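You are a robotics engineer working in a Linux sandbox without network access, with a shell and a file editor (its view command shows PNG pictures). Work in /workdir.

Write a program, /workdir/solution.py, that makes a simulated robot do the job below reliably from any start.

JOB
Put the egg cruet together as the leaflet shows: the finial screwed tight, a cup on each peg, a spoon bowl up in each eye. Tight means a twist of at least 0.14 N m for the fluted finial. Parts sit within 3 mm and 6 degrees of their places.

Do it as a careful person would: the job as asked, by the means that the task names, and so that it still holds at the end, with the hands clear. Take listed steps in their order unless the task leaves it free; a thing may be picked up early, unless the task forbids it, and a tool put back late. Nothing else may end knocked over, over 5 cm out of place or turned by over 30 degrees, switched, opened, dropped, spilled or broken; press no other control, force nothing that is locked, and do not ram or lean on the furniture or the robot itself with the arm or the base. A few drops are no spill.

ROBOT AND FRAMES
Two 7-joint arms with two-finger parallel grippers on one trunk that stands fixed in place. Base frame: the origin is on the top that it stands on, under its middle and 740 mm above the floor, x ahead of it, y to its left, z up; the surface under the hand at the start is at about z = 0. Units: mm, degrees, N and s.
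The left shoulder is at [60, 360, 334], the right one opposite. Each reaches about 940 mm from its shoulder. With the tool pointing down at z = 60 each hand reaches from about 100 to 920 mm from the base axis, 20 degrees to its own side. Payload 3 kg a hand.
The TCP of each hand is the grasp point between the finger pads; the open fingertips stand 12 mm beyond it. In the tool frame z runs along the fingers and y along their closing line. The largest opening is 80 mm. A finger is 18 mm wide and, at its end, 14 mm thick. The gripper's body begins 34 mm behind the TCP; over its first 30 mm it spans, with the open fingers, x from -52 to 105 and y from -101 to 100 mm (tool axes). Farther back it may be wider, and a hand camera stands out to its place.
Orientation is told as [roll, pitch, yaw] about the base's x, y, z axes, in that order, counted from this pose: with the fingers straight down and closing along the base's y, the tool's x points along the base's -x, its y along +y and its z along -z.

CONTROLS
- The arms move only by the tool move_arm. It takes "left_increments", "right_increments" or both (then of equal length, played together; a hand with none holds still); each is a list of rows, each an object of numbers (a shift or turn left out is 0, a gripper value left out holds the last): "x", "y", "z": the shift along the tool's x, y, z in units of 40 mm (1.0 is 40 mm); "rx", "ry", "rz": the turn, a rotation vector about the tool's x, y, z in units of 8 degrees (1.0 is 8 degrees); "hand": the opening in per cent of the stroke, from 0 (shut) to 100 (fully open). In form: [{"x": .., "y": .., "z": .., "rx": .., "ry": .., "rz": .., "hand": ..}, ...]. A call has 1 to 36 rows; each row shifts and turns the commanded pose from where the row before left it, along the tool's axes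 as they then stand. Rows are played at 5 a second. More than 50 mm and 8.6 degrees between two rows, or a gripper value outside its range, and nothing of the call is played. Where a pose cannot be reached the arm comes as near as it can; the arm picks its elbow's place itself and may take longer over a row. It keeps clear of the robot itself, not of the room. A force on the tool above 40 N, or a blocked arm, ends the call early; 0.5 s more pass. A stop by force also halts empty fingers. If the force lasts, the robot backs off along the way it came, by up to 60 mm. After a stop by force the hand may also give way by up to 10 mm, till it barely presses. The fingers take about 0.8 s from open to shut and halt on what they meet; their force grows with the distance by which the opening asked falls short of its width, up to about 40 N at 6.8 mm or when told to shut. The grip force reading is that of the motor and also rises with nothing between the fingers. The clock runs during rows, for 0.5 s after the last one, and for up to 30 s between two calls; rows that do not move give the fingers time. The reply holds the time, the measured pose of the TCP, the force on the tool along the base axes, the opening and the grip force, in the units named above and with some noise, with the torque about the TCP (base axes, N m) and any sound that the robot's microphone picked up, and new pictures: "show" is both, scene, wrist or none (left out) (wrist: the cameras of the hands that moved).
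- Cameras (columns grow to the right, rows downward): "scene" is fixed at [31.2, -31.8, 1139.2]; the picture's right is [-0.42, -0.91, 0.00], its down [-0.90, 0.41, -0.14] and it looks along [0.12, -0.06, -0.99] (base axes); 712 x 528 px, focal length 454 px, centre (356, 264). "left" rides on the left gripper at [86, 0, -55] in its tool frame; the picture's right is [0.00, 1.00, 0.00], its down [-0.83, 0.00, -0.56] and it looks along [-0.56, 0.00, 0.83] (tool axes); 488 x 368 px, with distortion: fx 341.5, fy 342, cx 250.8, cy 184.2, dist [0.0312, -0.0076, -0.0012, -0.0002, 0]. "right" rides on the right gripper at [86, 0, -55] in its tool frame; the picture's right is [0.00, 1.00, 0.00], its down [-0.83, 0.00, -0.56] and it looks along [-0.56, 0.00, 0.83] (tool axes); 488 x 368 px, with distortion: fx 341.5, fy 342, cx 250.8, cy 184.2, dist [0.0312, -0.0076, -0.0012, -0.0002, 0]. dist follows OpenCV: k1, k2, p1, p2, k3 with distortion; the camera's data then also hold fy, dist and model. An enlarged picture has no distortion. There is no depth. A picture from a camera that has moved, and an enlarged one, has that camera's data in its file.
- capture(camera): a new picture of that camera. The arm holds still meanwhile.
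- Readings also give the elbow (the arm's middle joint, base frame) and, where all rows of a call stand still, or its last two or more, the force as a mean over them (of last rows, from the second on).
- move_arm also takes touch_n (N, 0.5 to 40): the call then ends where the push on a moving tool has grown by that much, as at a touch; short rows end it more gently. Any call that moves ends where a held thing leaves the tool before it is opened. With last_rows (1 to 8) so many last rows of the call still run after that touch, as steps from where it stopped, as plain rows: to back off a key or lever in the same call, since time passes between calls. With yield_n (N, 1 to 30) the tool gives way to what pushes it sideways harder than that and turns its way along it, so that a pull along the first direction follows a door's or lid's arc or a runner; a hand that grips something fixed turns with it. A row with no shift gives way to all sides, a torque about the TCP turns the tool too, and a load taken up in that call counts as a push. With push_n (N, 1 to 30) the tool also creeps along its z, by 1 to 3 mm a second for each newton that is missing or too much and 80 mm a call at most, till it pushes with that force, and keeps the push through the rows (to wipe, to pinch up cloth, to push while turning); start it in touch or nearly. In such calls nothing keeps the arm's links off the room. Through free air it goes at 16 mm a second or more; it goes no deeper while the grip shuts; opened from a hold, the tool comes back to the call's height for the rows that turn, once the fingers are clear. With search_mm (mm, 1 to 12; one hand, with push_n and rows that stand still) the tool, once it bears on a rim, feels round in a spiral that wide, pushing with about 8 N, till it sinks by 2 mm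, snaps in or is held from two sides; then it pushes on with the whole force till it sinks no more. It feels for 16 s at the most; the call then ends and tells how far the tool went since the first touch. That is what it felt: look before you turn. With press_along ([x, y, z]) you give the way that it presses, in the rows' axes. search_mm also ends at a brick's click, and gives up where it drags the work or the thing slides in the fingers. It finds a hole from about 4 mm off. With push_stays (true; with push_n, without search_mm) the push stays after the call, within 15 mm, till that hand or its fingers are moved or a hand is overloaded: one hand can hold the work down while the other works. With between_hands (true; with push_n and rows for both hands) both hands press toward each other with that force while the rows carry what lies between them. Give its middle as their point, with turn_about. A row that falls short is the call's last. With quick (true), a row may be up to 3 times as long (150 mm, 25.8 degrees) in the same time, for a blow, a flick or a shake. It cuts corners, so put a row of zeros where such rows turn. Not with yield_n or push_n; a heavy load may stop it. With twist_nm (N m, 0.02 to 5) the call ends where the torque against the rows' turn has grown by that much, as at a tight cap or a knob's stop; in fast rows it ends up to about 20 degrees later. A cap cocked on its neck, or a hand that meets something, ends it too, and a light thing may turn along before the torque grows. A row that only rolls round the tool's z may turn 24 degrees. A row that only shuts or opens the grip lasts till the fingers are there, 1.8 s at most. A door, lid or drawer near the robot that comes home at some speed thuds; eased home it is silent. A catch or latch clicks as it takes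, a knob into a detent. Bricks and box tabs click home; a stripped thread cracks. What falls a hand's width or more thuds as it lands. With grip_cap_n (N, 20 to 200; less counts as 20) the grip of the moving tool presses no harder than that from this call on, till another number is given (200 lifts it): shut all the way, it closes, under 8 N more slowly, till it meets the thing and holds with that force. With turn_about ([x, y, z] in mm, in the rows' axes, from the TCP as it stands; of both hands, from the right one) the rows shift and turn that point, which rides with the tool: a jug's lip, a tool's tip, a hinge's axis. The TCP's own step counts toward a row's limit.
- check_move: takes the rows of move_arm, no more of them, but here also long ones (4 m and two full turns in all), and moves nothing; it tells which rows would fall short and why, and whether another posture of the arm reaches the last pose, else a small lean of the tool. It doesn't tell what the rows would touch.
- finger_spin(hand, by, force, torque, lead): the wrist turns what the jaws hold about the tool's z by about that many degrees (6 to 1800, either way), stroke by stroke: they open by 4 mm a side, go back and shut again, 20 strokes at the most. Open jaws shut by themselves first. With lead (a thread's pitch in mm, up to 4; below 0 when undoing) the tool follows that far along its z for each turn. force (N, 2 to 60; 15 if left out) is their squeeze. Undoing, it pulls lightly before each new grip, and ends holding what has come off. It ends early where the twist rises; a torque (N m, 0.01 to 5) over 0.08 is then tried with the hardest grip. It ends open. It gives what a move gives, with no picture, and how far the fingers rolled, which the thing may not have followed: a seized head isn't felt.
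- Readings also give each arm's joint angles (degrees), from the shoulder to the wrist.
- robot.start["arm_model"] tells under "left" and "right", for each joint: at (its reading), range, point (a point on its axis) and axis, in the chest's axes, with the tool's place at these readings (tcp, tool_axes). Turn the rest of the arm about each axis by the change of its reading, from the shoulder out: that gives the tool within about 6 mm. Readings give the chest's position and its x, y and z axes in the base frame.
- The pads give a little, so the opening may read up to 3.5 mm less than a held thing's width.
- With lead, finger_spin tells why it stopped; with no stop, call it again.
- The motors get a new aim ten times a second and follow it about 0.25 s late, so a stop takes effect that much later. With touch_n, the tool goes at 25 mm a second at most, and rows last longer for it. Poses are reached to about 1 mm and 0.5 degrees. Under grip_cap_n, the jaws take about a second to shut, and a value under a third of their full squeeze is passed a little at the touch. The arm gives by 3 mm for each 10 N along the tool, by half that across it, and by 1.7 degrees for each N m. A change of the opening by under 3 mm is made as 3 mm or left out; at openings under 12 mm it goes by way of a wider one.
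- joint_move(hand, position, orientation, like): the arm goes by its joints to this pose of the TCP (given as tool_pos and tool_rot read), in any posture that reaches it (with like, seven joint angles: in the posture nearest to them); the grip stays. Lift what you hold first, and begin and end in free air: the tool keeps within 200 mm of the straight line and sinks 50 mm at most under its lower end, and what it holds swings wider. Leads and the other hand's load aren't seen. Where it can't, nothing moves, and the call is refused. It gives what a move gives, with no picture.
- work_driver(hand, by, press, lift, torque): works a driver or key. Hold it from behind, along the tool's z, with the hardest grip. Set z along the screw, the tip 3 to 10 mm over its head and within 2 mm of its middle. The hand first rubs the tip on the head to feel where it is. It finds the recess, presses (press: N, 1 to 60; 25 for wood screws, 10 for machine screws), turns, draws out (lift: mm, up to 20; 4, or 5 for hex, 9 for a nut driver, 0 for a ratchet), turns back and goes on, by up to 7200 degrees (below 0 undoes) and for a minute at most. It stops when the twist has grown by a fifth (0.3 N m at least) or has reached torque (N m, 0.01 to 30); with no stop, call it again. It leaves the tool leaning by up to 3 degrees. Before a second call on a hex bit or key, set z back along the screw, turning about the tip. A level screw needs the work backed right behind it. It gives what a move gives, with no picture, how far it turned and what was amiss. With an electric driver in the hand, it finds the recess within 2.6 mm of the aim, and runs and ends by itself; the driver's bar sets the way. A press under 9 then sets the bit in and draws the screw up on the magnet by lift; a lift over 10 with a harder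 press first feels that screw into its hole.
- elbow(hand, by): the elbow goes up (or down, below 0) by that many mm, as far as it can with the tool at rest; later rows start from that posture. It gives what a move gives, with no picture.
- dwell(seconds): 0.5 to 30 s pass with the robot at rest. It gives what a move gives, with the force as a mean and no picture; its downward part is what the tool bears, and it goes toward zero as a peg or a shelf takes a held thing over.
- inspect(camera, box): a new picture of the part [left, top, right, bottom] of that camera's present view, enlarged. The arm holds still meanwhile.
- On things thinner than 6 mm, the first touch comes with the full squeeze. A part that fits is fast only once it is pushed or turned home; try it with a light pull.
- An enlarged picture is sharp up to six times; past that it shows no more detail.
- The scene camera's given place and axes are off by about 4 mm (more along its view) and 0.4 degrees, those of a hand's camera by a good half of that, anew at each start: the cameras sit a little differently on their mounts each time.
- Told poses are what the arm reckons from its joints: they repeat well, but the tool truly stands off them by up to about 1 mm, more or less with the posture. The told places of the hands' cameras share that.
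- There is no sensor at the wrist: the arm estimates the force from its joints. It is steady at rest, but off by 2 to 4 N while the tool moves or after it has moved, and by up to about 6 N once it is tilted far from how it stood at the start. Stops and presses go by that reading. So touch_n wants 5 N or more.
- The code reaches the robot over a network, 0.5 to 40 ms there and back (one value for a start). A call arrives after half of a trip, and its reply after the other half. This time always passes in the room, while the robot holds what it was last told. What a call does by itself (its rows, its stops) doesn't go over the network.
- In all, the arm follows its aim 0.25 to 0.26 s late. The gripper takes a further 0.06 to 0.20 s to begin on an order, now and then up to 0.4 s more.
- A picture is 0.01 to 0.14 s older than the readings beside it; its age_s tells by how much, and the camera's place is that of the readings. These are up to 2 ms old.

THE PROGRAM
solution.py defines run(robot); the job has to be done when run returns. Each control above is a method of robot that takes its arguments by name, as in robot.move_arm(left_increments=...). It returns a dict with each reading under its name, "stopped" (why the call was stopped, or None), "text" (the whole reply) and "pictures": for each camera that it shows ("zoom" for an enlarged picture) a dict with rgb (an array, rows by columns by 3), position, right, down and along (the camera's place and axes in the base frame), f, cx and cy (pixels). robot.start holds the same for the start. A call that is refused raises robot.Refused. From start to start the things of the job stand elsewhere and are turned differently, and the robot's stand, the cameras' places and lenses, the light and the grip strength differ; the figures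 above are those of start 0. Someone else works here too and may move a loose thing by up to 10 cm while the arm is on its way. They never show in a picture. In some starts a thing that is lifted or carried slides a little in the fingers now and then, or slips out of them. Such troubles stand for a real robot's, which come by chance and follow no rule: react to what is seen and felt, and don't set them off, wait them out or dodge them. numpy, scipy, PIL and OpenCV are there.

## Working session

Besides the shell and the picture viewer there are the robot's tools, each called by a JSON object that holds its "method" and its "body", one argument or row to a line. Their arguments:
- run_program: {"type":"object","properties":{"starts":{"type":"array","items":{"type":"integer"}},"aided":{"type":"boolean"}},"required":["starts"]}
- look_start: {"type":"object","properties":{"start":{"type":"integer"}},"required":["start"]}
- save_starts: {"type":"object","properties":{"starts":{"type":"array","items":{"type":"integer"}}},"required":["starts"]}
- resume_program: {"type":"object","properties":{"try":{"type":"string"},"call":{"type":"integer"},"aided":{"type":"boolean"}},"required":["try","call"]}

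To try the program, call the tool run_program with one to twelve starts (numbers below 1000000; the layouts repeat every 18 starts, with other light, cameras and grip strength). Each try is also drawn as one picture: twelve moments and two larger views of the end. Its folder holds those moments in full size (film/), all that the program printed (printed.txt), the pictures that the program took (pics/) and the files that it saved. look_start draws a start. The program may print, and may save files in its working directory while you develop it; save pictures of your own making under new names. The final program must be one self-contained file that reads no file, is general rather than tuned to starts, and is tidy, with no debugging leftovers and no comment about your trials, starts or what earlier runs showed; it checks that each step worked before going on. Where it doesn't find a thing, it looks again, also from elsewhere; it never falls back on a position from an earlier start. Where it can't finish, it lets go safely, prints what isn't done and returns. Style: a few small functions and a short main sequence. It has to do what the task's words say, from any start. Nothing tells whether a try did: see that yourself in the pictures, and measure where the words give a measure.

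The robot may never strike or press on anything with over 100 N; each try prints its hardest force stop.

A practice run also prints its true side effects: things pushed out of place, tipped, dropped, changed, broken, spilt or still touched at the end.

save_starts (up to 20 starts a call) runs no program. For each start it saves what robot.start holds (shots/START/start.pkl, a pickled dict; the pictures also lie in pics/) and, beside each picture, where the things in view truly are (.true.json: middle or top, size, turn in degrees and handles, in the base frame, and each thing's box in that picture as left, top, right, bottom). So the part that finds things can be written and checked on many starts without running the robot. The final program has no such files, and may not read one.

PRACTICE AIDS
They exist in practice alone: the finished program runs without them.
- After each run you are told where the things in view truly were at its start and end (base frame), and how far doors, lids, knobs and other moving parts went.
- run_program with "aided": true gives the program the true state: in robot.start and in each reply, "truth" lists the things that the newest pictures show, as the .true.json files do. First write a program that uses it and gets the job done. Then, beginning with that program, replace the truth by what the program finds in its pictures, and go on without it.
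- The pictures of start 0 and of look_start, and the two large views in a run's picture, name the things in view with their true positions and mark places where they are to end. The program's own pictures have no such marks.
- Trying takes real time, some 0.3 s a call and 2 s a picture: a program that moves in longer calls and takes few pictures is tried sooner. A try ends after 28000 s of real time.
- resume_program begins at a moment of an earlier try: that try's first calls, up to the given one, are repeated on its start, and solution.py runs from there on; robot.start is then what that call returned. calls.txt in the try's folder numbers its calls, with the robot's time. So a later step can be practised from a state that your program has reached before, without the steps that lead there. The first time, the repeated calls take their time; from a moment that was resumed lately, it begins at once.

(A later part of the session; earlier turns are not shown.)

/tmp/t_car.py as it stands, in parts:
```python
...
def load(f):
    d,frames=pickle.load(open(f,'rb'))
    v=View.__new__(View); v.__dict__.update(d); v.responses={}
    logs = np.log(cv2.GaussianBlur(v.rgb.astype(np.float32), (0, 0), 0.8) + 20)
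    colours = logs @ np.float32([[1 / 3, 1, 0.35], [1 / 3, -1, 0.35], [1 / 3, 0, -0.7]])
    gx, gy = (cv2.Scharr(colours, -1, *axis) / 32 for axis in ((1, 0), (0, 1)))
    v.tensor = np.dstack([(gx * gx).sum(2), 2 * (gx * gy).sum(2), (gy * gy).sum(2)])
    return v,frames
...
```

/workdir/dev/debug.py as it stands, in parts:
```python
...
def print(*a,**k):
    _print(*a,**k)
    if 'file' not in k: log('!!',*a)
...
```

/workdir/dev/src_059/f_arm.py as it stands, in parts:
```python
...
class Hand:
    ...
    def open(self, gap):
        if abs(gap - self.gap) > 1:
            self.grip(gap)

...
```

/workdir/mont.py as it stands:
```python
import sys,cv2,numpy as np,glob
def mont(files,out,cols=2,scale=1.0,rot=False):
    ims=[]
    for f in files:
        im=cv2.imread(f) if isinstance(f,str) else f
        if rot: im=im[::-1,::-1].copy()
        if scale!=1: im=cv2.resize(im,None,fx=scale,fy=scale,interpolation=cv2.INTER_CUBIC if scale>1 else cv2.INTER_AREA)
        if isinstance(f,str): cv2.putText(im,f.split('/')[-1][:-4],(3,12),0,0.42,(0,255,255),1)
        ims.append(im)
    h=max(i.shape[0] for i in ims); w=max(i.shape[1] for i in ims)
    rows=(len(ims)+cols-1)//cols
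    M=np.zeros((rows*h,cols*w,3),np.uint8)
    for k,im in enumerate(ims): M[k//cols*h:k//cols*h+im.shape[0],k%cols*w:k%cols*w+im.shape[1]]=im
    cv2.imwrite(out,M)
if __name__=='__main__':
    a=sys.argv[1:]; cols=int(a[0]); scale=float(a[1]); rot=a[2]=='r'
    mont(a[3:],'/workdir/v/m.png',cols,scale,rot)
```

{"method": "run_program", "body": {
  "starts": [306,307,308,309,310,311,312,313,314,315,316,317]
}}

```text
start 306: the program ran to its end; ended at 1543 s after 827 calls; force stops 0; side effects: none; picture: runs/059_start306/film.png
truly, at the start (base frame, mm): spoon rest middle [450.0, 40.0, 24.0], turned -90.0 degrees; cream column middle [356.0, 79.0, 29.0], turned 113.0 degrees; spoon carrier middle [442.0, -339.0, 17.0], turned -66.0 degrees; plated egg cup middle [273.0, 243.0, 36.0], turned 65.0 degrees; egg spoon middle [254.0, -365.0, 65.0], turned -90.0 degrees; plated egg cup middle [129.0, 158.0, 27.0], turned 52.0 degrees; egg spoon middle [254.0, -415.0, 65.0], turned -90.0 degrees; plated egg cup middle [438.0, 218.0, 36.0], turned -117.0 degrees; egg spoon middle [254.0, -465.0, 65.0], turned -90.0 degrees; plated egg cup middle [546.0, 273.0, 19.0], turned 4.0 degrees; egg spoon middle [314.0, -366.0, 65.0], turned -90.0 degrees; plated egg cup middle [481.0, 121.0, 36.0], turned 83.0 degrees; egg spoon middle [314.0, -415.0, 65.0], turned -90.0 degrees; plated egg cup middle [364.0, 200.0, 36.0], turned 132.0 degrees; egg spoon middle [314.0, -465.0, 65.0], turned -90.0 degrees; fluted finial middle [365.0, -328.0, 22.0], turned 37.0 degrees
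truly, at the end (base frame, mm): spoon rest middle [355.0, -120.0, 40.0], turned -60.0 degrees; cream column middle [356.0, -119.0, 75.0], turned 172.0 degrees; spoon carrier middle [355.0, -119.0, 103.0], turned 30.0 degrees; plated egg cup middle [289.0, -81.0, 52.0], turned -173.0 degrees; egg spoon middle [371.0, -145.0, 101.0], turned 31.0 degrees; plated egg cup middle [290.0, -159.0, 52.0], turned -112.0 degrees; egg spoon middle [325.0, -120.0, 101.0], turned -89.0 degrees; plated egg cup middle [421.0, -157.0, 52.0], turned -132.0 degrees; egg spoon middle [341.0, -145.0, 101.0], turned -29.0 degrees; plated egg cup middle [355.0, -45.0, 52.0], turned -150.0 degrees; egg spoon middle [371.0, -94.0, 101.0], turned 150.0 degrees; plated egg cup middle [420.0, -81.0, 52.0], turned 24.0 degrees; egg spoon middle [385.0, -119.0, 101.0], turned 90.0 degrees; plated egg cup middle [356.0, -196.0, 52.0], turned 86.0 degrees; egg spoon middle [340.0, -93.0, 101.0], turned -149.0 degrees; fluted finial middle [355.0, -120.0, 146.0], turned 60.0 degrees

start 307: the program ran to its end; ended at 1443 s after 784 calls; force stops 0; side effects: none; picture: runs/059_start307/film.png
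truly, at the start (base frame, mm): spoon rest middle [450.0, 40.0, 24.0], turned -90.0 degrees; cream column middle [320.0, 46.0, 29.0], turned -151.0 degrees; spoon carrier middle [446.0, -324.0, 17.0], turned -72.0 degrees; black collar middle [89.0, 146.0, 7.0], turned -158.0 degrees; plated egg cup middle [246.0, 224.0, 36.0], turned -100.0 degrees; plated egg cup middle [107.0, 75.0, 27.0], turned 19.0 degrees; plated egg cup middle [366.0, 123.0, 36.0], turned 175.0 degrees; egg spoon middle [254.0, -465.0, 65.0], turned -90.0 degrees; plated egg cup middle [331.0, 237.0, 36.0], turned 89.0 degrees; egg spoon middle [314.0, -366.0, 65.0], turned -90.0 degrees; plated egg cup middle [482.0, 263.0, 36.0], turned -47.0 degrees; egg spoon middle [314.0, -415.0, 65.0], turned -90.0 degrees; plated egg cup middle [400.0, 323.0, 18.0], turned -1.0 degrees; egg spoon middle [314.0, -465.0, 65.0], turned -90.0 degrees; fluted finial middle [355.0, -280.0, 29.0], turned -90.0 degrees; cruet leaflet middle [628.0, -97.0, 133.0], turned -88.0 degrees
truly, at the end (base frame, mm): spoon rest middle [355.0, -120.0, 40.0], turned -60.0 degrees; cream column middle [354.0, -120.0, 75.0], turned -60.0 degrees; spoon carrier middle [355.0, -119.0, 103.0], turned 30.0 degrees; plated egg cup middle [290.0, -158.0, 52.0], turned 110.0 degrees; egg spoon middle [370.0, -146.0, 101.0], turned 30.0 degrees; plated egg cup middle [421.0, -157.0, 52.0], turned -13.0 degrees; egg spoon middle [324.0, -120.0, 101.0], turned -89.0 degrees; plated egg cup middle [354.0, -196.0, 52.0], turned 159.0 degrees; egg spoon middle [340.0, -145.0, 101.0], turned -30.0 degrees; plated egg cup middle [290.0, -81.0, 52.0], turned -151.0 degrees; plated egg cup middle [420.0, -83.0, 52.0], turned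 -41.0 degrees; egg spoon middle [385.0, -119.0, 101.0], turned 90.0 degrees; plated egg cup middle [355.0, -45.0, 52.0], turned 117.0 degrees; egg spoon middle [340.0, -94.0, 101.0], turned -149.0 degrees; fluted finial middle [355.0, -120.0, 146.0], turned -60.0 degrees

start 308: the program ran to its end; ended at 1558 s after 847 calls; force stops 0; side effects: none; picture: runs/059_start308/film.png
truly, at the start (base frame, mm): spoon rest middle [464.0, 38.0, 24.0], turned 93.0 degrees; cream column middle [373.0, 15.0, 29.0], turned -54.0 degrees; spoon carrier middle [482.0, -313.0, 17.0], turned 6.0 degrees; black collar middle [284.0, 141.0, 16.0], turned 58.0 degrees; plated egg cup middle [110.0, 33.0, 27.0], turned 172.0 degrees; egg spoon middle [254.0, -365.0, 65.0], turned -90.0 degrees; plated egg cup middle [219.0, 226.0, 36.0], turned -172.0 degrees; egg spoon middle [254.0, -415.0, 65.0], turned -90.0 degrees; plated egg cup middle [332.0, 103.0, 36.0], turned 95.0 degrees; egg spoon middle [254.0, -465.0, 65.0], turned -90.0 degrees; plated egg cup middle [383.0, 249.0, 36.0], turned -91.0 degrees; egg spoon middle [314.0, -366.0, 65.0], turned -90.0 degrees; plated egg cup middle [501.0, 134.0, 36.0], turned -36.0 degrees; egg spoon middle [314.0, -415.0, 65.0], turned -90.0 degrees; plated egg cup middle [322.0, 274.0, 36.0], turned -10.0 degrees; egg spoon middle [314.0, -465.0, 65.0], turned -90.0 degrees
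truly, at the end (base frame, mm): spoon rest middle [354.0, -120.0, 40.0], turned 136.0 degrees; cream column middle [355.0, -121.0, 75.0], turned -20.0 degrees; spoon carrier middle [355.0, -120.0, 103.0], turned 151.0 degrees; black collar middle [355.0, -120.0, 118.0], turned -81.0 degrees; plated egg cup middle [289.0, -159.0, 52.0], turned 6.0 degrees; egg spoon middle [370.0, -146.0, 101.0], turned 30.0 degrees; plated egg cup middle [290.0, -82.0, 52.0], turned -52.0 degrees; egg spoon middle [325.0, -121.0, 101.0], turned -89.0 degrees; plated egg cup middle [355.0, -196.0, 52.0], turned 95.0 degrees; egg spoon middle [340.0, -146.0, 101.0], turned -29.0 degrees; plated egg cup middle [421.0, -83.0, 52.0], turned -91.0 degrees; egg spoon middle [370.0, -95.0, 101.0], turned 149.0 degrees; plated egg cup middle [356.0, -44.0, 52.0], turned -98.0 degrees; egg spoon middle [385.0, -120.0, 101.0], turned 90.0 degrees; plated egg cup middle [420.0, -158.0, 52.0], turned -24.0 degrees; egg spoon middle [339.0, -95.0, 101.0], turned -149.0 degrees

start 309: the program ran to its end; ended at 1492 s after 834 calls; force stops 0; side effects: none; picture: runs/059_start309/film.png
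truly, at the start (base frame, mm): spoon rest middle [450.0, 40.0, 24.0], turned -90.0 degrees; cream column middle [328.0, 49.0, 29.0], turned 47.0 degrees; spoon carrier middle [450.0, -280.0, 17.0], turned -90.0 degrees; black collar middle [186.0, 244.0, 9.0], turned -85.0 degrees; plated egg cup middle [174.0, 2.0, 27.0], turned 109.0 degrees; egg spoon middle [254.0, -365.0, 65.0], turned -90.0 degrees; plated egg cup middle [130.0, 94.0, 27.0], turned -132.0 degrees; egg spoon middle [254.0, -415.0, 65.0], turned -90.0 degrees; plated egg cup middle [350.0, 135.0, 36.0], turned -90.0 degrees; egg spoon middle [254.0, -465.0, 65.0], turned -90.0 degrees; plated egg cup middle [492.0, 197.0, 36.0], turned -163.0 degrees; egg spoon middle [314.0, -366.0, 65.0], turned -90.0 degrees; plated egg cup middle [501.0, 275.0, 36.0], turned -23.0 degrees; egg spoon middle [314.0, -415.0, 65.0], turned -90.0 degrees; plated egg cup middle [417.0, 250.0, 36.0], turned 144.0 degrees; fluted finial middle [494.0, -155.0, 22.0], turned -69.0 degrees
truly, at the end (base frame, mm): spoon rest middle [356.0, -120.0, 40.0], turned -70.0 degrees; cream column middle [356.0, -120.0, 75.0], turned 17.0 degrees; spoon carrier middle [356.0, -120.0, 103.0], turned -90.0 degrees; black collar middle [356.0, -120.0, 118.0], turned 46.0 degrees; plated egg cup middle [290.0, -82.0, 52.0], turned -163.0 degrees; egg spoon middle [371.0, -147.0, 101.0], turned 29.0 degrees; plated egg cup middle [290.0, -158.0, 52.0], turned 45.0 degrees; egg spoon middle [326.0, -121.0, 101.0], turned -88.0 degrees; plated egg cup middle [356.0, -44.0, 52.0], turned -80.0 degrees; egg spoon middle [341.0, -147.0, 101.0], turned -30.0 degrees; plated egg cup middle [420.0, -158.0, 52.0], turned -178.0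 degrees; egg spoon middle [370.0, -95.0, 101.0], turned 149.0 degrees; plated egg cup middle [420.0, -82.0, 52.0], turned -54.0 degrees; egg spoon middle [385.0, -120.0, 101.0], turned 91.0 degrees; plated egg cup middle [355.0, -196.0, 52.0], turned 115.0 degrees; egg spoon middle [341.0, -94.0, 101.0], turned -148.0 degrees

start 310: the program ran to its end; ended at 1430 s after 795 calls; force stops 0; side effects: none; picture: runs/059_start310/film.png
truly, at the start (base frame, mm): spoon rest middle [450.0, 40.0, 24.0], turned -90.0 degrees; cream column middle [381.0, 8.0, 29.0], turned -87.0 degrees; spoon carrier middle [462.0, -338.0, 17.0], turned 93.0 degrees; black collar middle [210.0, 96.0, 16.0], turned -118.0 degrees; plated egg cup middle [267.0, 186.0, 36.0], turned 126.0 degrees; egg spoon middle [254.0, -365.0, 65.0], turned -90.0 degrees; plated egg cup middle [120.0, 245.0, 27.0], turned 70.0 degrees; egg spoon middle [254.0, -415.0, 65.0], turned -90.0 degrees; plated egg cup middle [343.0, 156.0, 36.0], turned -32.0 degrees; egg spoon middle [254.0, -465.0, 65.0], turned -90.0 degrees; plated egg cup middle [550.0, 279.0, 19.0], turned 96.0 degrees; egg spoon middle [314.0, -366.0, 65.0], turned -90.0 degrees; plated egg cup middle [421.0, 151.0, 36.0], turned 42.0 degrees; egg spoon middle [314.0, -415.0, 65.0], turned -90.0 degrees; plated egg cup middle [406.0, 233.0, 36.0], turned 80.0 degrees; egg spoon middle [314.0, -465.0, 65.0], turned -90.0 degrees
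truly, at the end (base frame, mm): spoon rest middle [355.0, -121.0, 40.0], turned -59.0 degrees; cream column middle [356.0, -120.0, 75.0], turned -86.0 degrees; spoon carrier middle [355.0, -120.0, 103.0], turned -150.0 degrees; plated egg cup middle [290.0, -82.0, 52.0], turned -143.0 degrees; egg spoon middle [371.0, -146.0, 101.0], turned 31.0 degrees; plated egg cup middle [289.0, -159.0, 52.0], turned -49.0 degrees; egg spoon middle [326.0, -120.0, 101.0], turned -90.0 degrees; plated egg cup middle [421.0, -157.0, 52.0], turned -63.0 degrees; egg spoon middle [341.0, -146.0, 101.0], turned -31.0 degrees; plated egg cup middle [355.0, -45.0, 52.0], turned -96.0 degrees; egg spoon middle [370.0, -94.0, 101.0], turned 150.0 degrees; plated egg cup middle [420.0, -83.0, 52.0], turned 42.0 degrees; egg spoon middle [386.0, -121.0, 101.0], turned 90.0 degrees; plated egg cup middle [354.0, -196.0, 52.0], turned 19.0 degrees; egg spoon middle [341.0, -94.0, 101.0], turned -149.0 degrees; fluted finial middle [355.0, -120.0, 146.0], turned -58.0 degrees

start 311: the program ran to its end; ended at 1688 s after 913 calls; force stops 0; side effects: none; picture: runs/059_start311/film.png
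truly, at the start (base frame, mm): spoon rest middle [450.0, 140.0, 24.0], turned -90.0 degrees; cream column middle [488.0, 55.0, 29.0], turned -43.0 degrees; spoon carrier middle [429.0, -236.0, 17.0], turned 88.0 degrees; black collar middle [155.0, 238.0, 7.0], turned -164.0 degrees; plated egg cup middle [284.0, 187.0, 36.0], turned 31.0 degrees; egg spoon middle [254.0, -265.0, 65.0], turned -90.0 degrees; plated egg cup middle [269.0, 360.0, 36.0], turned -165.0 degrees; egg spoon middle [254.0, -315.0, 65.0], turned -90.0 degrees; plated egg cup middle [549.0, 223.0, 18.0], turned -94.0 degrees; egg spoon middle [254.0, -365.0, 65.0], turned -90.0 degrees; plated egg cup middle [334.0, 292.0, 36.0], turned -176.0 degrees; egg spoon middle [314.0, -266.0, 65.0], turned -90.0 degrees; plated egg cup middle [400.0, 280.0, 36.0], turned 34.0 degrees; egg spoon middle [314.0, -315.0, 65.0], turned -90.0 degrees; plated egg cup middle [402.0, 355.0, 36.0], turned -178.0 degrees; egg spoon middle [314.0, -365.0, 65.0], turned -90.0 degrees
truly, at the end (base frame, mm): spoon rest middle [355.0, -19.0, 40.0], turned -61.0 degrees; cream column middle [355.0, -19.0, 75.0], turned -104.0 degrees; spoon carrier middle [356.0, -20.0, 103.0], turned 29.0 degrees; black collar middle [355.0, -19.0, 118.0], turned -104.0 degrees; plated egg cup middle [356.0, 56.0, 52.0], turned 46.0 degrees; egg spoon middle [370.0, -46.0, 101.0], turned 31.0 degrees; plated egg cup middle [290.0, 19.0, 52.0], turned -30.0 degrees; egg spoon middle [326.0, -20.0, 101.0], turned -92.0 degrees; plated egg cup middle [289.0, -57.0, 52.0], turned -75.0 degrees; egg spoon middle [341.0, -45.0, 101.0], turned -29.0 degrees; plated egg cup middle [421.0, 17.0, 52.0], turned -178.0 degrees; egg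 spoon middle [370.0, 5.0, 101.0], turned 151.0 degrees; plated egg cup middle [355.0, -95.0, 52.0], turned 5.0 degrees; egg spoon middle [385.0, -21.0, 101.0], turned 90.0 degrees; plated egg cup middle [420.0, -58.0, 52.0], turned 136.0 degrees; egg spoon middle [342.0, 6.0, 101.0], turned -149.0 degrees
Trying anew: the spoon is not where it was seen

start 312: the program ran to its end; ended at 1476 s after 824 calls; force stops 0; side effects: none; picture: runs/059_start312/film.png
truly, at the start (base frame, mm): spoon rest middle [450.0, 40.0, 24.0], turned -90.0 degrees; cream column middle [375.0, 68.0, 29.0], turned -19.0 degrees; spoon carrier middle [434.0, -321.0, 17.0], turned -151.0 degrees; black collar middle [274.0, 7.0, 16.0], turned 8.0 degrees; egg spoon middle [254.0, -365.0, 65.0], turned -90.0 degrees; plated egg cup middle [244.0, 266.0, 36.0], turned -77.0 degrees; egg spoon middle [254.0, -415.0, 65.0], turned -90.0 degrees; plated egg cup middle [375.0, 324.0, 19.0], turned -10.0 degrees; egg spoon middle [254.0, -465.0, 65.0], turned -90.0 degrees; plated egg cup middle [350.0, 220.0, 36.0], turned -90.0 degrees; egg spoon middle [314.0, -366.0, 65.0], turned -90.0 degrees; plated egg cup middle [476.0, 325.0, 19.0], turned 3.0 degrees; egg spoon middle [314.0, -415.0, 65.0], turned -90.0 degrees; plated egg cup middle [535.0, 177.0, 19.0], turned -77.0 degrees; egg spoon middle [314.0, -465.0, 65.0], turned -90.0 degrees; fluted finial middle [335.0, -298.0, 22.0], turned 110.0 degrees
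truly, at the end (base frame, mm): spoon rest middle [355.0, -121.0, 40.0], turned -74.0 degrees; cream column middle [356.0, -120.0, 75.0], turned -17.0 degrees; spoon carrier middle [355.0, -120.0, 103.0], turned -88.0 degrees; plated egg cup middle [290.0, -82.0, 52.0], turned 46.0 degrees; egg spoon middle [371.0, -146.0, 101.0], turned 31.0 degrees; plated egg cup middle [421.0, -157.0, 52.0], turned -65.0 degrees; egg spoon middle [326.0, -121.0, 101.0], turned -89.0 degrees; plated egg cup middle [355.0, -195.0, 52.0], turned -6.0 degrees; egg spoon middle [341.0, -146.0, 101.0], turned -29.0 degrees; plated egg cup middle [420.0, -82.0, 52.0], turned -120.0 degrees; egg spoon middle [370.0, -94.0, 101.0], turned 149.0 degrees; plated egg cup middle [355.0, -45.0, 52.0], turned 156.0 degrees; egg spoon middle [385.0, -119.0, 101.0], turned 90.0 degrees; plated egg cup middle [290.0, -158.0, 52.0], turned -125.0 degrees; egg spoon middle [340.0, -94.0, 101.0], turned -150.0 degrees; fluted finial middle [355.0, -120.0, 146.0], turned -40.0 degrees
Trying anew: the cup is not in the fingers (opening 33.2 mm)
Trying anew: the cup is not where it was seen

start 313: the program ran to its end; ended at 1602 s after 865 calls; force stops 0; side effects: none; picture: runs/059_start313/film.png
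truly, at the start (base frame, mm): spoon rest middle [450.0, 40.0, 24.0], turned -90.0 degrees; cream column middle [349.0, 55.0, 29.0], turned 83.0 degrees; spoon carrier middle [476.0, -336.0, 17.0], turned -87.0 degrees; black collar middle [119.0, -1.0, 7.0], turned 44.0 degrees; plated egg cup middle [137.0, 74.0, 27.0], turned -62.0 degrees; egg spoon middle [254.0, -365.0, 65.0], turned -90.0 degrees; plated egg cup middle [214.0, 13.0, 36.0], turned 179.0 degrees; egg spoon middle [254.0, -415.0, 65.0], turned -90.0 degrees; egg spoon middle [254.0, -465.0, 65.0], turned -90.0 degrees; plated egg cup middle [319.0, 241.0, 36.0], turned -70.0 degrees; egg spoon middle [314.0, -366.0, 65.0], turned -90.0 degrees; plated egg cup middle [398.0, 155.0, 36.0], turned -13.0 degrees; egg spoon middle [314.0, -415.0, 65.0], turned -90.0 degrees; egg spoon middle [314.0, -465.0, 65.0], turned -90.0 degrees; fluted finial middle [325.0, -315.0, 22.0], turned 85.0 degrees; cruet leaflet middle [630.0, -120.0, 133.0], turned -90.0 degrees
truly, at the end (base frame, mm): spoon rest middle [356.0, -121.0, 40.0], turned -74.0 degrees; cream column middle [356.0, -120.0, 75.0], turned 70.0 degrees; spoon carrier middle [356.0, -120.0, 103.0], turned 31.0 degrees; plated egg cup middle [290.0, -82.0, 52.0], turned 44.0 degrees; egg spoon middle [371.0, -145.0, 101.0], turned 32.0 degrees; plated egg cup middle [355.0, -195.0, 52.0], turned 44.0 degrees; egg spoon middle [326.0, -120.0, 101.0], turned -89.0 degrees; plated egg cup middle [290.0, -158.0, 52.0], turned 0.0 degrees; egg spoon middle [341.0, -145.0, 101.0], turned -29.0 degrees; plated egg cup middle [422.0, -158.0, 52.0], turned -85.0 degrees; egg spoon middle [371.0, -93.0, 101.0], turned 149.0 degrees; plated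 egg cup middle [421.0, -83.0, 52.0], turned -43.0 degrees; egg spoon middle [386.0, -119.0, 101.0], turned 90.0 degrees; plated egg cup middle [356.0, -45.0, 52.0], turned 78.0 degrees; egg spoon middle [341.0, -95.0, 101.0], turned -149.0 degrees; fluted finial middle [355.0, -120.0, 146.0], turned 73.0 degrees

start 314: the program ran to its end; ended at 1380 s after 763 calls; force stops 0; side effects: none; picture: runs/059_start314/film.png
truly, at the start (base frame, mm): spoon rest middle [450.0, 140.0, 24.0], turned -90.0 degrees; cream column middle [330.0, 148.0, 29.0], turned -144.0 degrees; spoon carrier middle [472.0, -210.0, 17.0], turned 3.0 degrees; black collar middle [257.0, 199.0, 16.0], turned -81.0 degrees; egg spoon middle [254.0, -265.0, 65.0], turned -90.0 degrees; plated egg cup middle [245.0, 356.0, 36.0], turned -147.0 degrees; egg spoon middle [254.0, -315.0, 65.0], turned -90.0 degrees; plated egg cup middle [354.0, 212.0, 36.0], turned 171.0 degrees; egg spoon middle [254.0, -365.0, 65.0], turned -90.0 degrees; plated egg cup middle [394.0, 354.0, 36.0], turned 174.0 degrees; egg spoon middle [314.0, -266.0, 65.0], turned -90.0 degrees; plated egg cup middle [487.0, 235.0, 36.0], turned 130.0 degrees; egg spoon middle [314.0, -315.0, 65.0], turned -90.0 degrees; plated egg cup middle [536.0, 261.0, 19.0], turned 51.0 degrees; egg spoon middle [314.0, -365.0, 65.0], turned -90.0 degrees; fluted finial middle [364.0, -181.0, 22.0], turned -4.0 degrees
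truly, at the end (base frame, mm): spoon rest middle [354.0, -20.0, 40.0], turned -60.0 degrees; cream column middle [355.0, -21.0, 75.0], turned -174.0 degrees; spoon carrier middle [354.0, -20.0, 103.0], turned 150.0 degrees; plated egg cup middle [290.0, -59.0, 52.0], turned -109.0 degrees; egg spoon middle [369.0, -46.0, 101.0], turned 31.0 degrees; plated egg cup middle [289.0, 19.0, 52.0], turned -12.0 degrees; egg spoon middle [324.0, -21.0, 101.0], turned -89.0 degrees; plated egg cup middle [421.0, 17.0, 52.0], turned -175.0 degrees; egg spoon middle [340.0, -46.0, 101.0], turned -29.0 degrees; plated egg cup middle [420.0, -59.0, 52.0], turned 130.0 degrees; egg spoon middle [370.0, 5.0, 101.0], turned 150.0 degrees; plated egg cup middle [355.0, -97.0, 52.0], turned 25.0 degrees; egg spoon middle [385.0, -20.0, 101.0], turned 92.0 degrees; plated egg cup middle [355.0, 55.0, 52.0], turned -117.0 degrees; egg spoon middle [340.0, 5.0, 101.0], turned -149.0 degrees; fluted finial middle [355.0, -20.0, 146.0], turned -25.0 degrees

start 315: the program ran to its end; ended at 1681 s after 946 calls; force stops 0; side effects: none; picture: runs/059_start315/film.png
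truly, at the start (base frame, mm): spoon rest middle [471.0, 58.0, 24.0], turned 162.0 degrees; cream column middle [381.0, 39.0, 29.0], turned -19.0 degrees; spoon carrier middle [439.0, -284.0, 17.0], turned -135.0 degrees; black collar middle [236.0, 78.0, 16.0], turned -84.0 degrees; plated egg cup middle [229.0, 276.0, 36.0], turned 178.0 degrees; egg spoon middle [254.0, -365.0, 65.0], turned -90.0 degrees; egg spoon middle [254.0, -415.0, 65.0], turned -90.0 degrees; plated egg cup middle [331.0, 150.0, 36.0], turned 2.0 degrees; egg spoon middle [254.0, -465.0, 65.0], turned -90.0 degrees; plated egg cup middle [420.0, 322.0, 19.0], turned 25.0 degrees; egg spoon middle [314.0, -366.0, 65.0], turned -90.0 degrees; plated egg cup middle [312.0, 55.0, 36.0], turned -175.0 degrees; egg spoon middle [314.0, -415.0, 65.0], turned -90.0 degrees; plated egg cup middle [354.0, 278.0, 36.0], turned 79.0 degrees; egg spoon middle [314.0, -465.0, 65.0], turned -90.0 degrees; fluted finial middle [365.0, -324.0, 22.0], turned 26.0 degrees
truly, at the end (base frame, mm): spoon rest middle [355.0, -119.0, 40.0], turned 105.0 degrees; cream column middle [356.0, -119.0, 75.0], turned -5.0 degrees; spoon carrier middle [355.0, -119.0, 103.0], turned -91.0 degrees; black collar middle [355.0, -119.0, 118.0], turned 154.0 degrees; plated egg cup middle [356.0, -195.0, 52.0], turned 118.0 degrees; egg spoon middle [325.0, -118.0, 101.0], turned -90.0 degrees; plated egg cup middle [290.0, -158.0, 52.0], turned 63.0 degrees; egg spoon middle [339.0, -144.0, 101.0], turned -31.0 degrees; plated egg cup middle [355.0, -43.0, 52.0], turned 2.0 degrees; egg spoon middle [370.0, -145.0, 101.0], turned 31.0 degrees; plated egg cup middle [420.0, -83.0, 52.0], turned 132.0 degrees;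 egg spoon middle [384.0, -119.0, 101.0], turned 90.0 degrees; plated egg cup middle [288.0, -82.0, 52.0], turned -115.0 degrees; egg spoon middle [370.0, -94.0, 101.0], turned 150.0 degrees; plated egg cup middle [421.0, -159.0, 52.0], turned 79.0 degrees; egg spoon middle [341.0, -93.0, 101.0], turned -149.0 degrees

start 316: the program ran to its end; ended at 1602 s after 834 calls; force stops 0; side effects: none; picture: runs/059_start316/film.png
truly, at the start (base frame, mm): spoon rest middle [450.0, 40.0, 24.0], turned -90.0 degrees; cream column middle [378.0, 28.0, 29.0], turned -173.0 degrees; spoon carrier middle [418.0, -302.0, 17.0], turned 13.0 degrees; black collar middle [274.0, 72.0, 16.0], turned 51.0 degrees; plated egg cup middle [171.0, 209.0, 19.0], turned -165.0 degrees; egg spoon middle [254.0, -365.0, 65.0], turned -90.0 degrees; plated egg cup middle [215.0, 256.0, 36.0], turned 26.0 degrees; egg spoon middle [254.0, -415.0, 65.0], turned -90.0 degrees; plated egg cup middle [454.0, 163.0, 36.0], turned -167.0 degrees; egg spoon middle [254.0, -465.0, 65.0], turned -90.0 degrees; plated egg cup middle [323.0, 218.0, 36.0], turned 104.0 degrees; egg spoon middle [314.0, -366.0, 65.0], turned -90.0 degrees; plated egg cup middle [396.0, 233.0, 36.0], turned -84.0 degrees; egg spoon middle [314.0, -415.0, 65.0], turned -90.0 degrees; plated egg cup middle [483.0, 242.0, 36.0], turned -159.0 degrees; egg spoon middle [314.0, -465.0, 65.0], turned -90.0 degrees
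truly, at the end (base frame, mm): spoon rest middle [355.0, -120.0, 40.0], turned -75.0 degrees; cream column middle [355.0, -120.0, 75.0], turned -156.0 degrees; spoon carrier middle [355.0, -119.0, 103.0], turned 91.0 degrees; plated egg cup middle [290.0, -158.0, 52.0], turned 108.0 degrees; egg spoon middle [370.0, -145.0, 101.0], turned 32.0 degrees; plated egg cup middle [354.0, -44.0, 52.0], turned 162.0 degrees; egg spoon middle [326.0, -120.0, 101.0], turned -90.0 degrees; plated egg cup middle [356.0, -196.0, 52.0], turned 149.0 degrees; egg spoon middle [341.0, -146.0, 101.0], turned -30.0 degrees; plated egg cup middle [421.0, -82.0, 52.0], turned 164.0 degrees; egg spoon middle [369.0, -94.0, 101.0], turned 150.0 degrees; plated egg cup middle [421.0, -158.0, 52.0], turned -3.0 degrees; egg spoon middle [384.0, -119.0, 101.0], turned 91.0 degrees; plated egg cup middle [289.0, -82.0, 52.0], turned -173.0 degrees; egg spoon middle [339.0, -94.0, 101.0], turned -150.0 degrees; fluted finial middle [355.0, -120.0, 146.0], turned 20.0 degrees
Trying anew: the cup is not in the fingers (opening 0.0 mm)

start 317: the program ran to its end; ended at 1590 s after 878 calls; force stops 0; side effects: none; picture: runs/059_start317/film.png
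truly, at the start (base frame, mm): spoon rest middle [450.0, 140.0, 24.0], turned -90.0 degrees; cream column middle [327.0, 188.0, 29.0], turned -159.0 degrees; spoon carrier middle [450.0, -180.0, 17.0], turned -90.0 degrees; black collar middle [268.0, 375.0, 16.0], turned -136.0 degrees; plated egg cup middle [219.0, 159.0, 36.0], turned 39.0 degrees; egg spoon middle [254.0, -265.0, 65.0], turned -90.0 degrees; plated egg cup middle [136.0, 104.0, 27.0], turned 3.0 degrees; egg spoon middle [254.0, -315.0, 65.0], turned -90.0 degrees; plated egg cup middle [357.0, 295.0, 36.0], turned -148.0 degrees; egg spoon middle [254.0, -365.0, 65.0], turned -90.0 degrees; plated egg cup middle [549.0, 306.0, 19.0], turned 91.0 degrees; egg spoon middle [314.0, -266.0, 65.0], turned -90.0 degrees; plated egg cup middle [440.0, 235.0, 36.0], turned -90.0 degrees; egg spoon middle [314.0, -315.0, 65.0], turned -90.0 degrees; plated egg cup middle [459.0, 336.0, 36.0], turned 172.0 degrees; egg spoon middle [314.0, -365.0, 65.0], turned -90.0 degrees
truly, at the end (base frame, mm): spoon rest middle [355.0, -20.0, 40.0], turned -61.0 degrees; cream column middle [355.0, -20.0, 75.0], turned -145.0 degrees; spoon carrier middle [355.0, -20.0, 103.0], turned 32.0 degrees; plated egg cup middle [290.0, 18.0, 52.0], turned 144.0 degrees; egg spoon middle [370.0, -45.0, 101.0], turned 32.0 degrees; plated egg cup middle [288.0, -58.0, 52.0], turned -143.0 degrees; egg spoon middle [325.0, -21.0, 101.0], turned -90.0 degrees; plated egg cup middle [356.0, 56.0, 52.0], turned -75.0 degrees; egg spoon middle [342.0, -47.0, 101.0], turned -29.0 degrees; plated egg cup middle [354.0, -96.0, 52.0], turned 153.0 degrees; egg spoon middle [369.0, 6.0, 101.0], turned 150.0 degrees; plated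 egg cup middle [420.0, 17.0, 52.0], turned -90.0 degrees; egg spoon middle [384.0, -19.0, 101.0], turned 93.0 degrees; plated egg cup middle [420.0, -59.0, 52.0], turned 141.0 degrees; egg spoon middle [338.0, 6.0, 101.0], turned -150.0 degrees; fluted finial middle [355.0, -20.0, 146.0], turned -57.0 degrees
Trying anew: the spoon is not where it was seen
```

```bash
cd /workdir; python - <<'E'
import cv2,glob,os,json,numpy as np
from mont import mont
out=[]
for n in range(306,318):
    fs=sorted(glob.glob(f'runs/059_start{n}/pics/*_zoom.png'),key=lambda f:int(os.path.basename(f).split('_')[0]))
    J=[json.load(open(f[:-4]+'.json')) for f in fs]
    side=[f for f,j in zip(fs,J) if -0.83<j['along'][2]<-0.68 and 300<j['position'][2]<360 and abs(j['cx']-244)<150 and abs(j['cy']-184)<150]
    im=cv2.imread(side[-1]); cv2.putText(im,str(n),(5,30),0,1,(0,255,255),2); out.append(im)
    if n==307:
        pick=[fs[k-1] for k in range(1,len(fs)) if J[k]['along'][2]<-0.995 and abs(J[k]['position'][2]-353)<6][-5:]+[fs[-1]]
mont(out+pick,'v/m.png',6,0.5)
E
```

```text
(no output)
```

View /workdir/v/m.png

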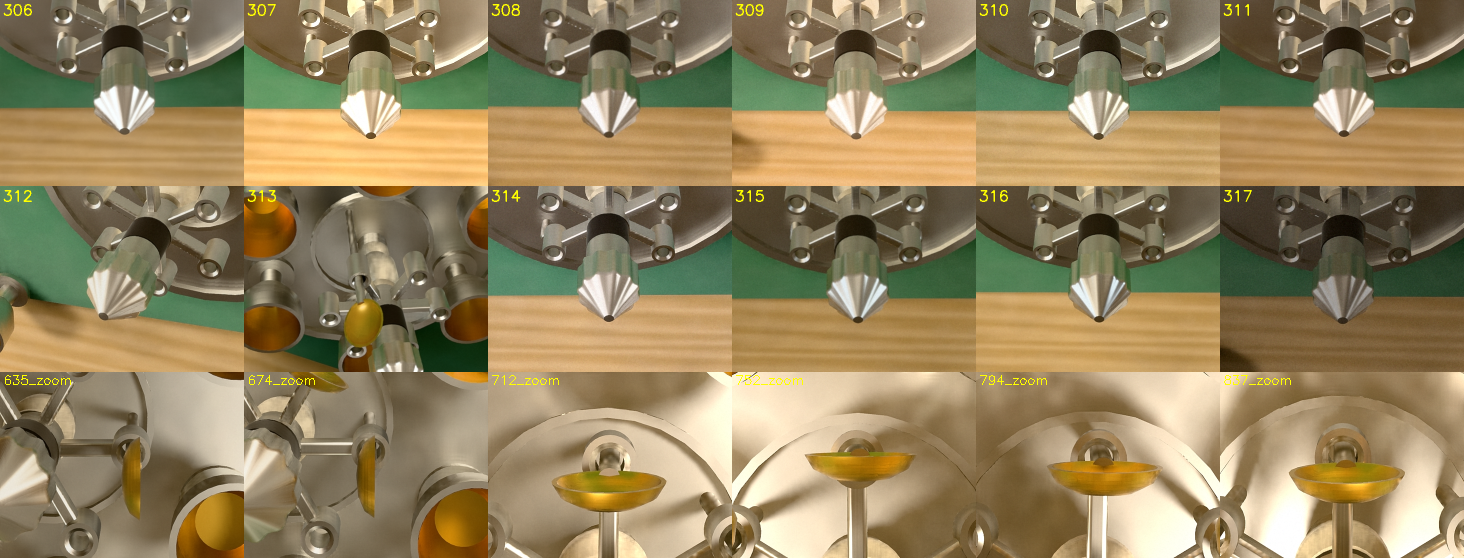

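```bash
cd /workdir; python - <<'E'
import cv2,glob,os,json,numpy as np
from mont import mont
out=[]
for n in (311,317):
    fs=sorted(glob.glob(f'runs/059_start{n}/pics/*_zoom.png'),key=lambda f:int(os.path.basename(f).split('_')[0]))
    J=[json.load(open(f[:-4]+'.json')) for f in fs]
    p=[(f,j) for f,j in zip(fs,J) if j['position'][1]<-170 and j['position'][2]<275 and int(os.path.basename(f).split('_')[0])>550]
    for f,j in p: print(f,j['position'],j['along'],j['f'])
    out+=[f for f,j in p]
mont(out,'v/m.png',5,0.6)
E
```

```text
runs/059_start311/pics/691_zoom.png [291.7, -265.0, 268.1] [-0.1897, 0.005, -0.9819] 1489.4
runs/059_start311/pics/730_zoom.png [279.6, -313.6, 265.1] [-0.0662, -0.001, -0.9978] 1345.8
runs/059_start311/pics/772_zoom.png [291.7, -364.4, 269.4] [-0.1841, -0.0011, -0.9829] 1530.5
runs/059_start311/pics/820_zoom.png [252.9, -332.1, 248.8] [0.0006, 0.3282, -0.9446] 902.5
runs/059_start311/pics/847_zoom.png [233.5, -265.0, 269.3] [-0.1885, 0.0064, -0.9821] 1531.6
runs/059_start311/pics/893_zoom.png [231.6, -314.0, 268.2] [-0.1865, 0.0024, -0.9824] 1503.5
runs/059_start311/pics/937_zoom.png [244.2, -363.6, 270.5] [-0.3062, 0.0004, -0.9519] 1739.2
runs/059_start317/pics/637_zoom.png [293.6, -264.2, 269.0] [-0.1883, -0.0052, -0.9821] 1530.5
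runs/059_start317/pics/678_zoom.png [269.3, -314.8, 260.0] [0.0707, -0.0015, -0.9975] 1200.2
runs/059_start317/pics/738_zoom.png [293.4, -364.9, 268.9] [-0.1875, 0.0001, -0.9823] 1588.5
runs/059_start317/pics/786_zoom.png [255.1, -332.1, 248.8] [0.0007, 0.3264, -0.9453] 912.5
runs/059_start317/pics/812_zoom.png [233.5, -264.2, 269.1] [-0.1897, -0.0054, -0.9818] 1559.5
runs/059_start317/pics/858_zoom.png [234.5, -315.1, 267.6] [-0.1907, 0.0005, -0.9817] 1530.5
runs/059_start317/pics/903_zoom.png [233.4, -364.8, 269.4] [-0.1898, -0.0017, -0.9818] 1588.5
```

View /workdir/v/m.png

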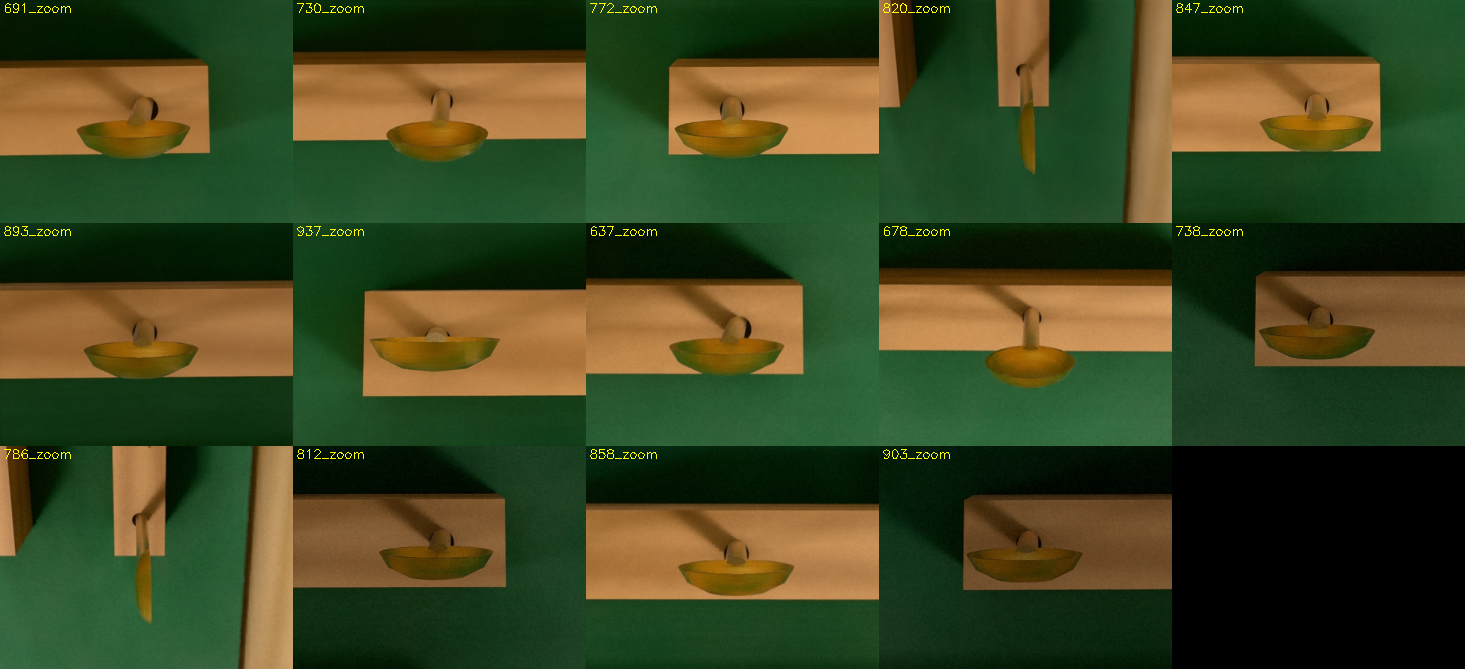

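```bash
cd /workdir; python - <<'E'
import cv2,glob,os,json,numpy as np
from mont import mont
out=[]
for n,lo,hi in ((312,340,640),(316,400,640)):
    fs=sorted(glob.glob(f'runs/059_start{n}/pics/*.png'),key=lambda f:int(os.path.basename(f).split('_')[0]))
    p=[f for f in fs if lo<int(os.path.basename(f).split('_')[0])<hi and json.load(open(f[:-4]+'.json'))['position'][1]>40]
    print(n,len(p)); out+=p+[np.zeros((368,488,3),np.uint8)]*(-len(p)%8)
mont(out,'v/m.png',8,0.37)
E
```

```text
312 29
316 26
```

View /workdir/v/m.png

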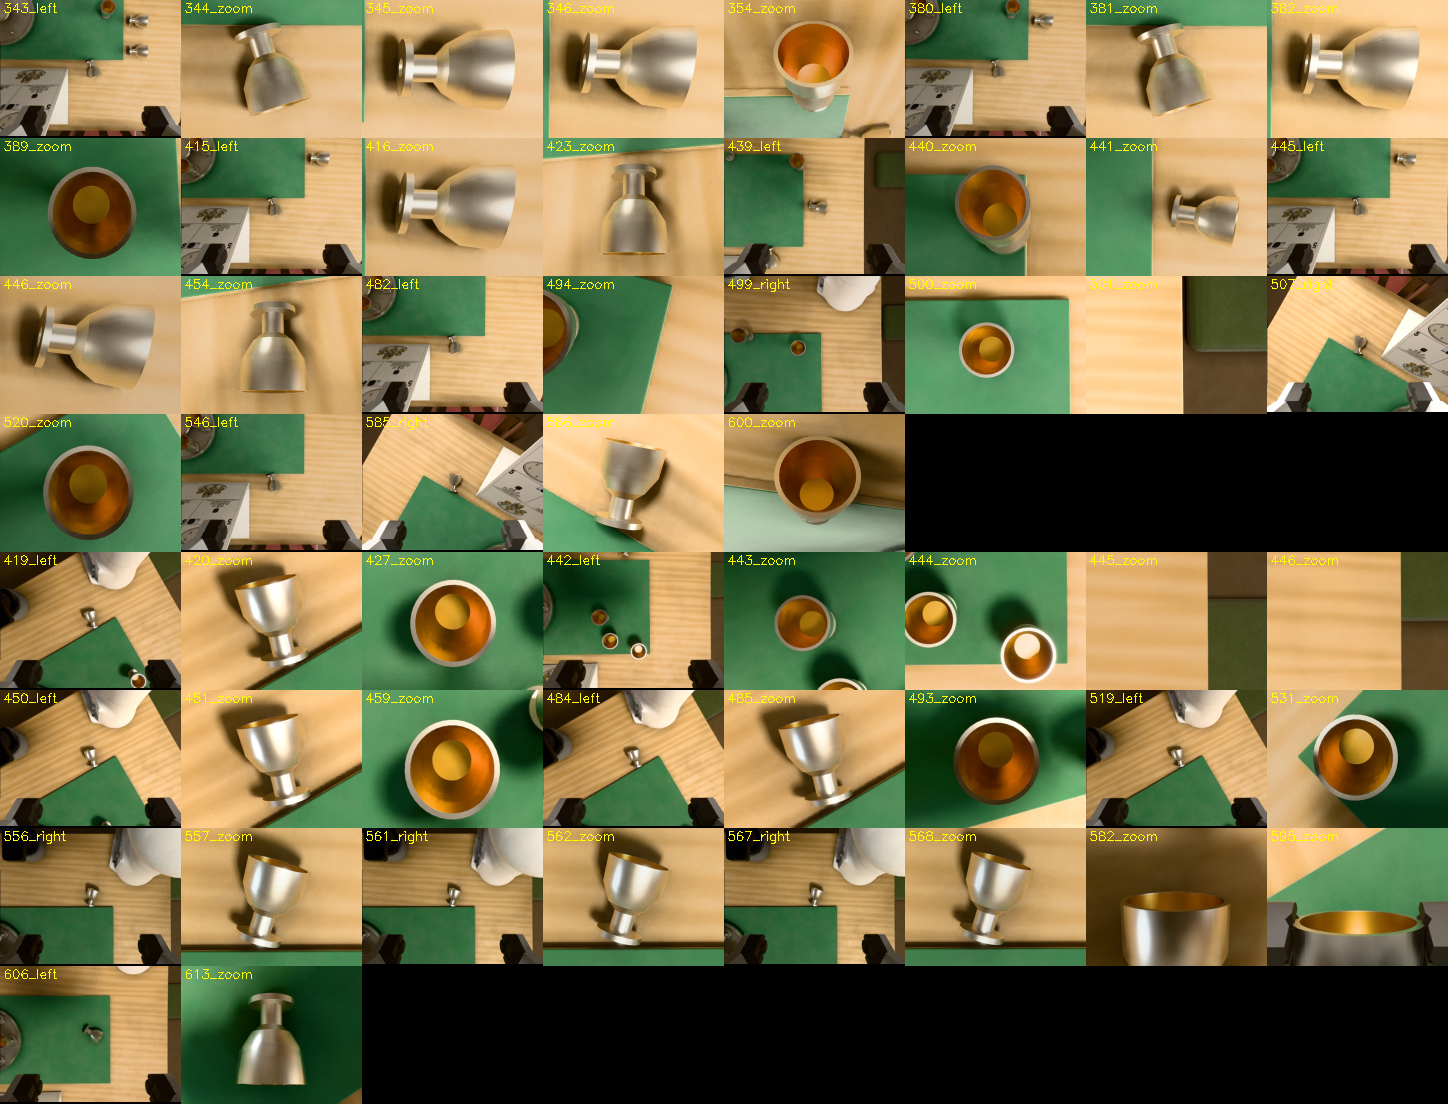

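```bash
cd /workdir; cmp solution.py dev/solution_059.py && echo same
```

```text
same
```

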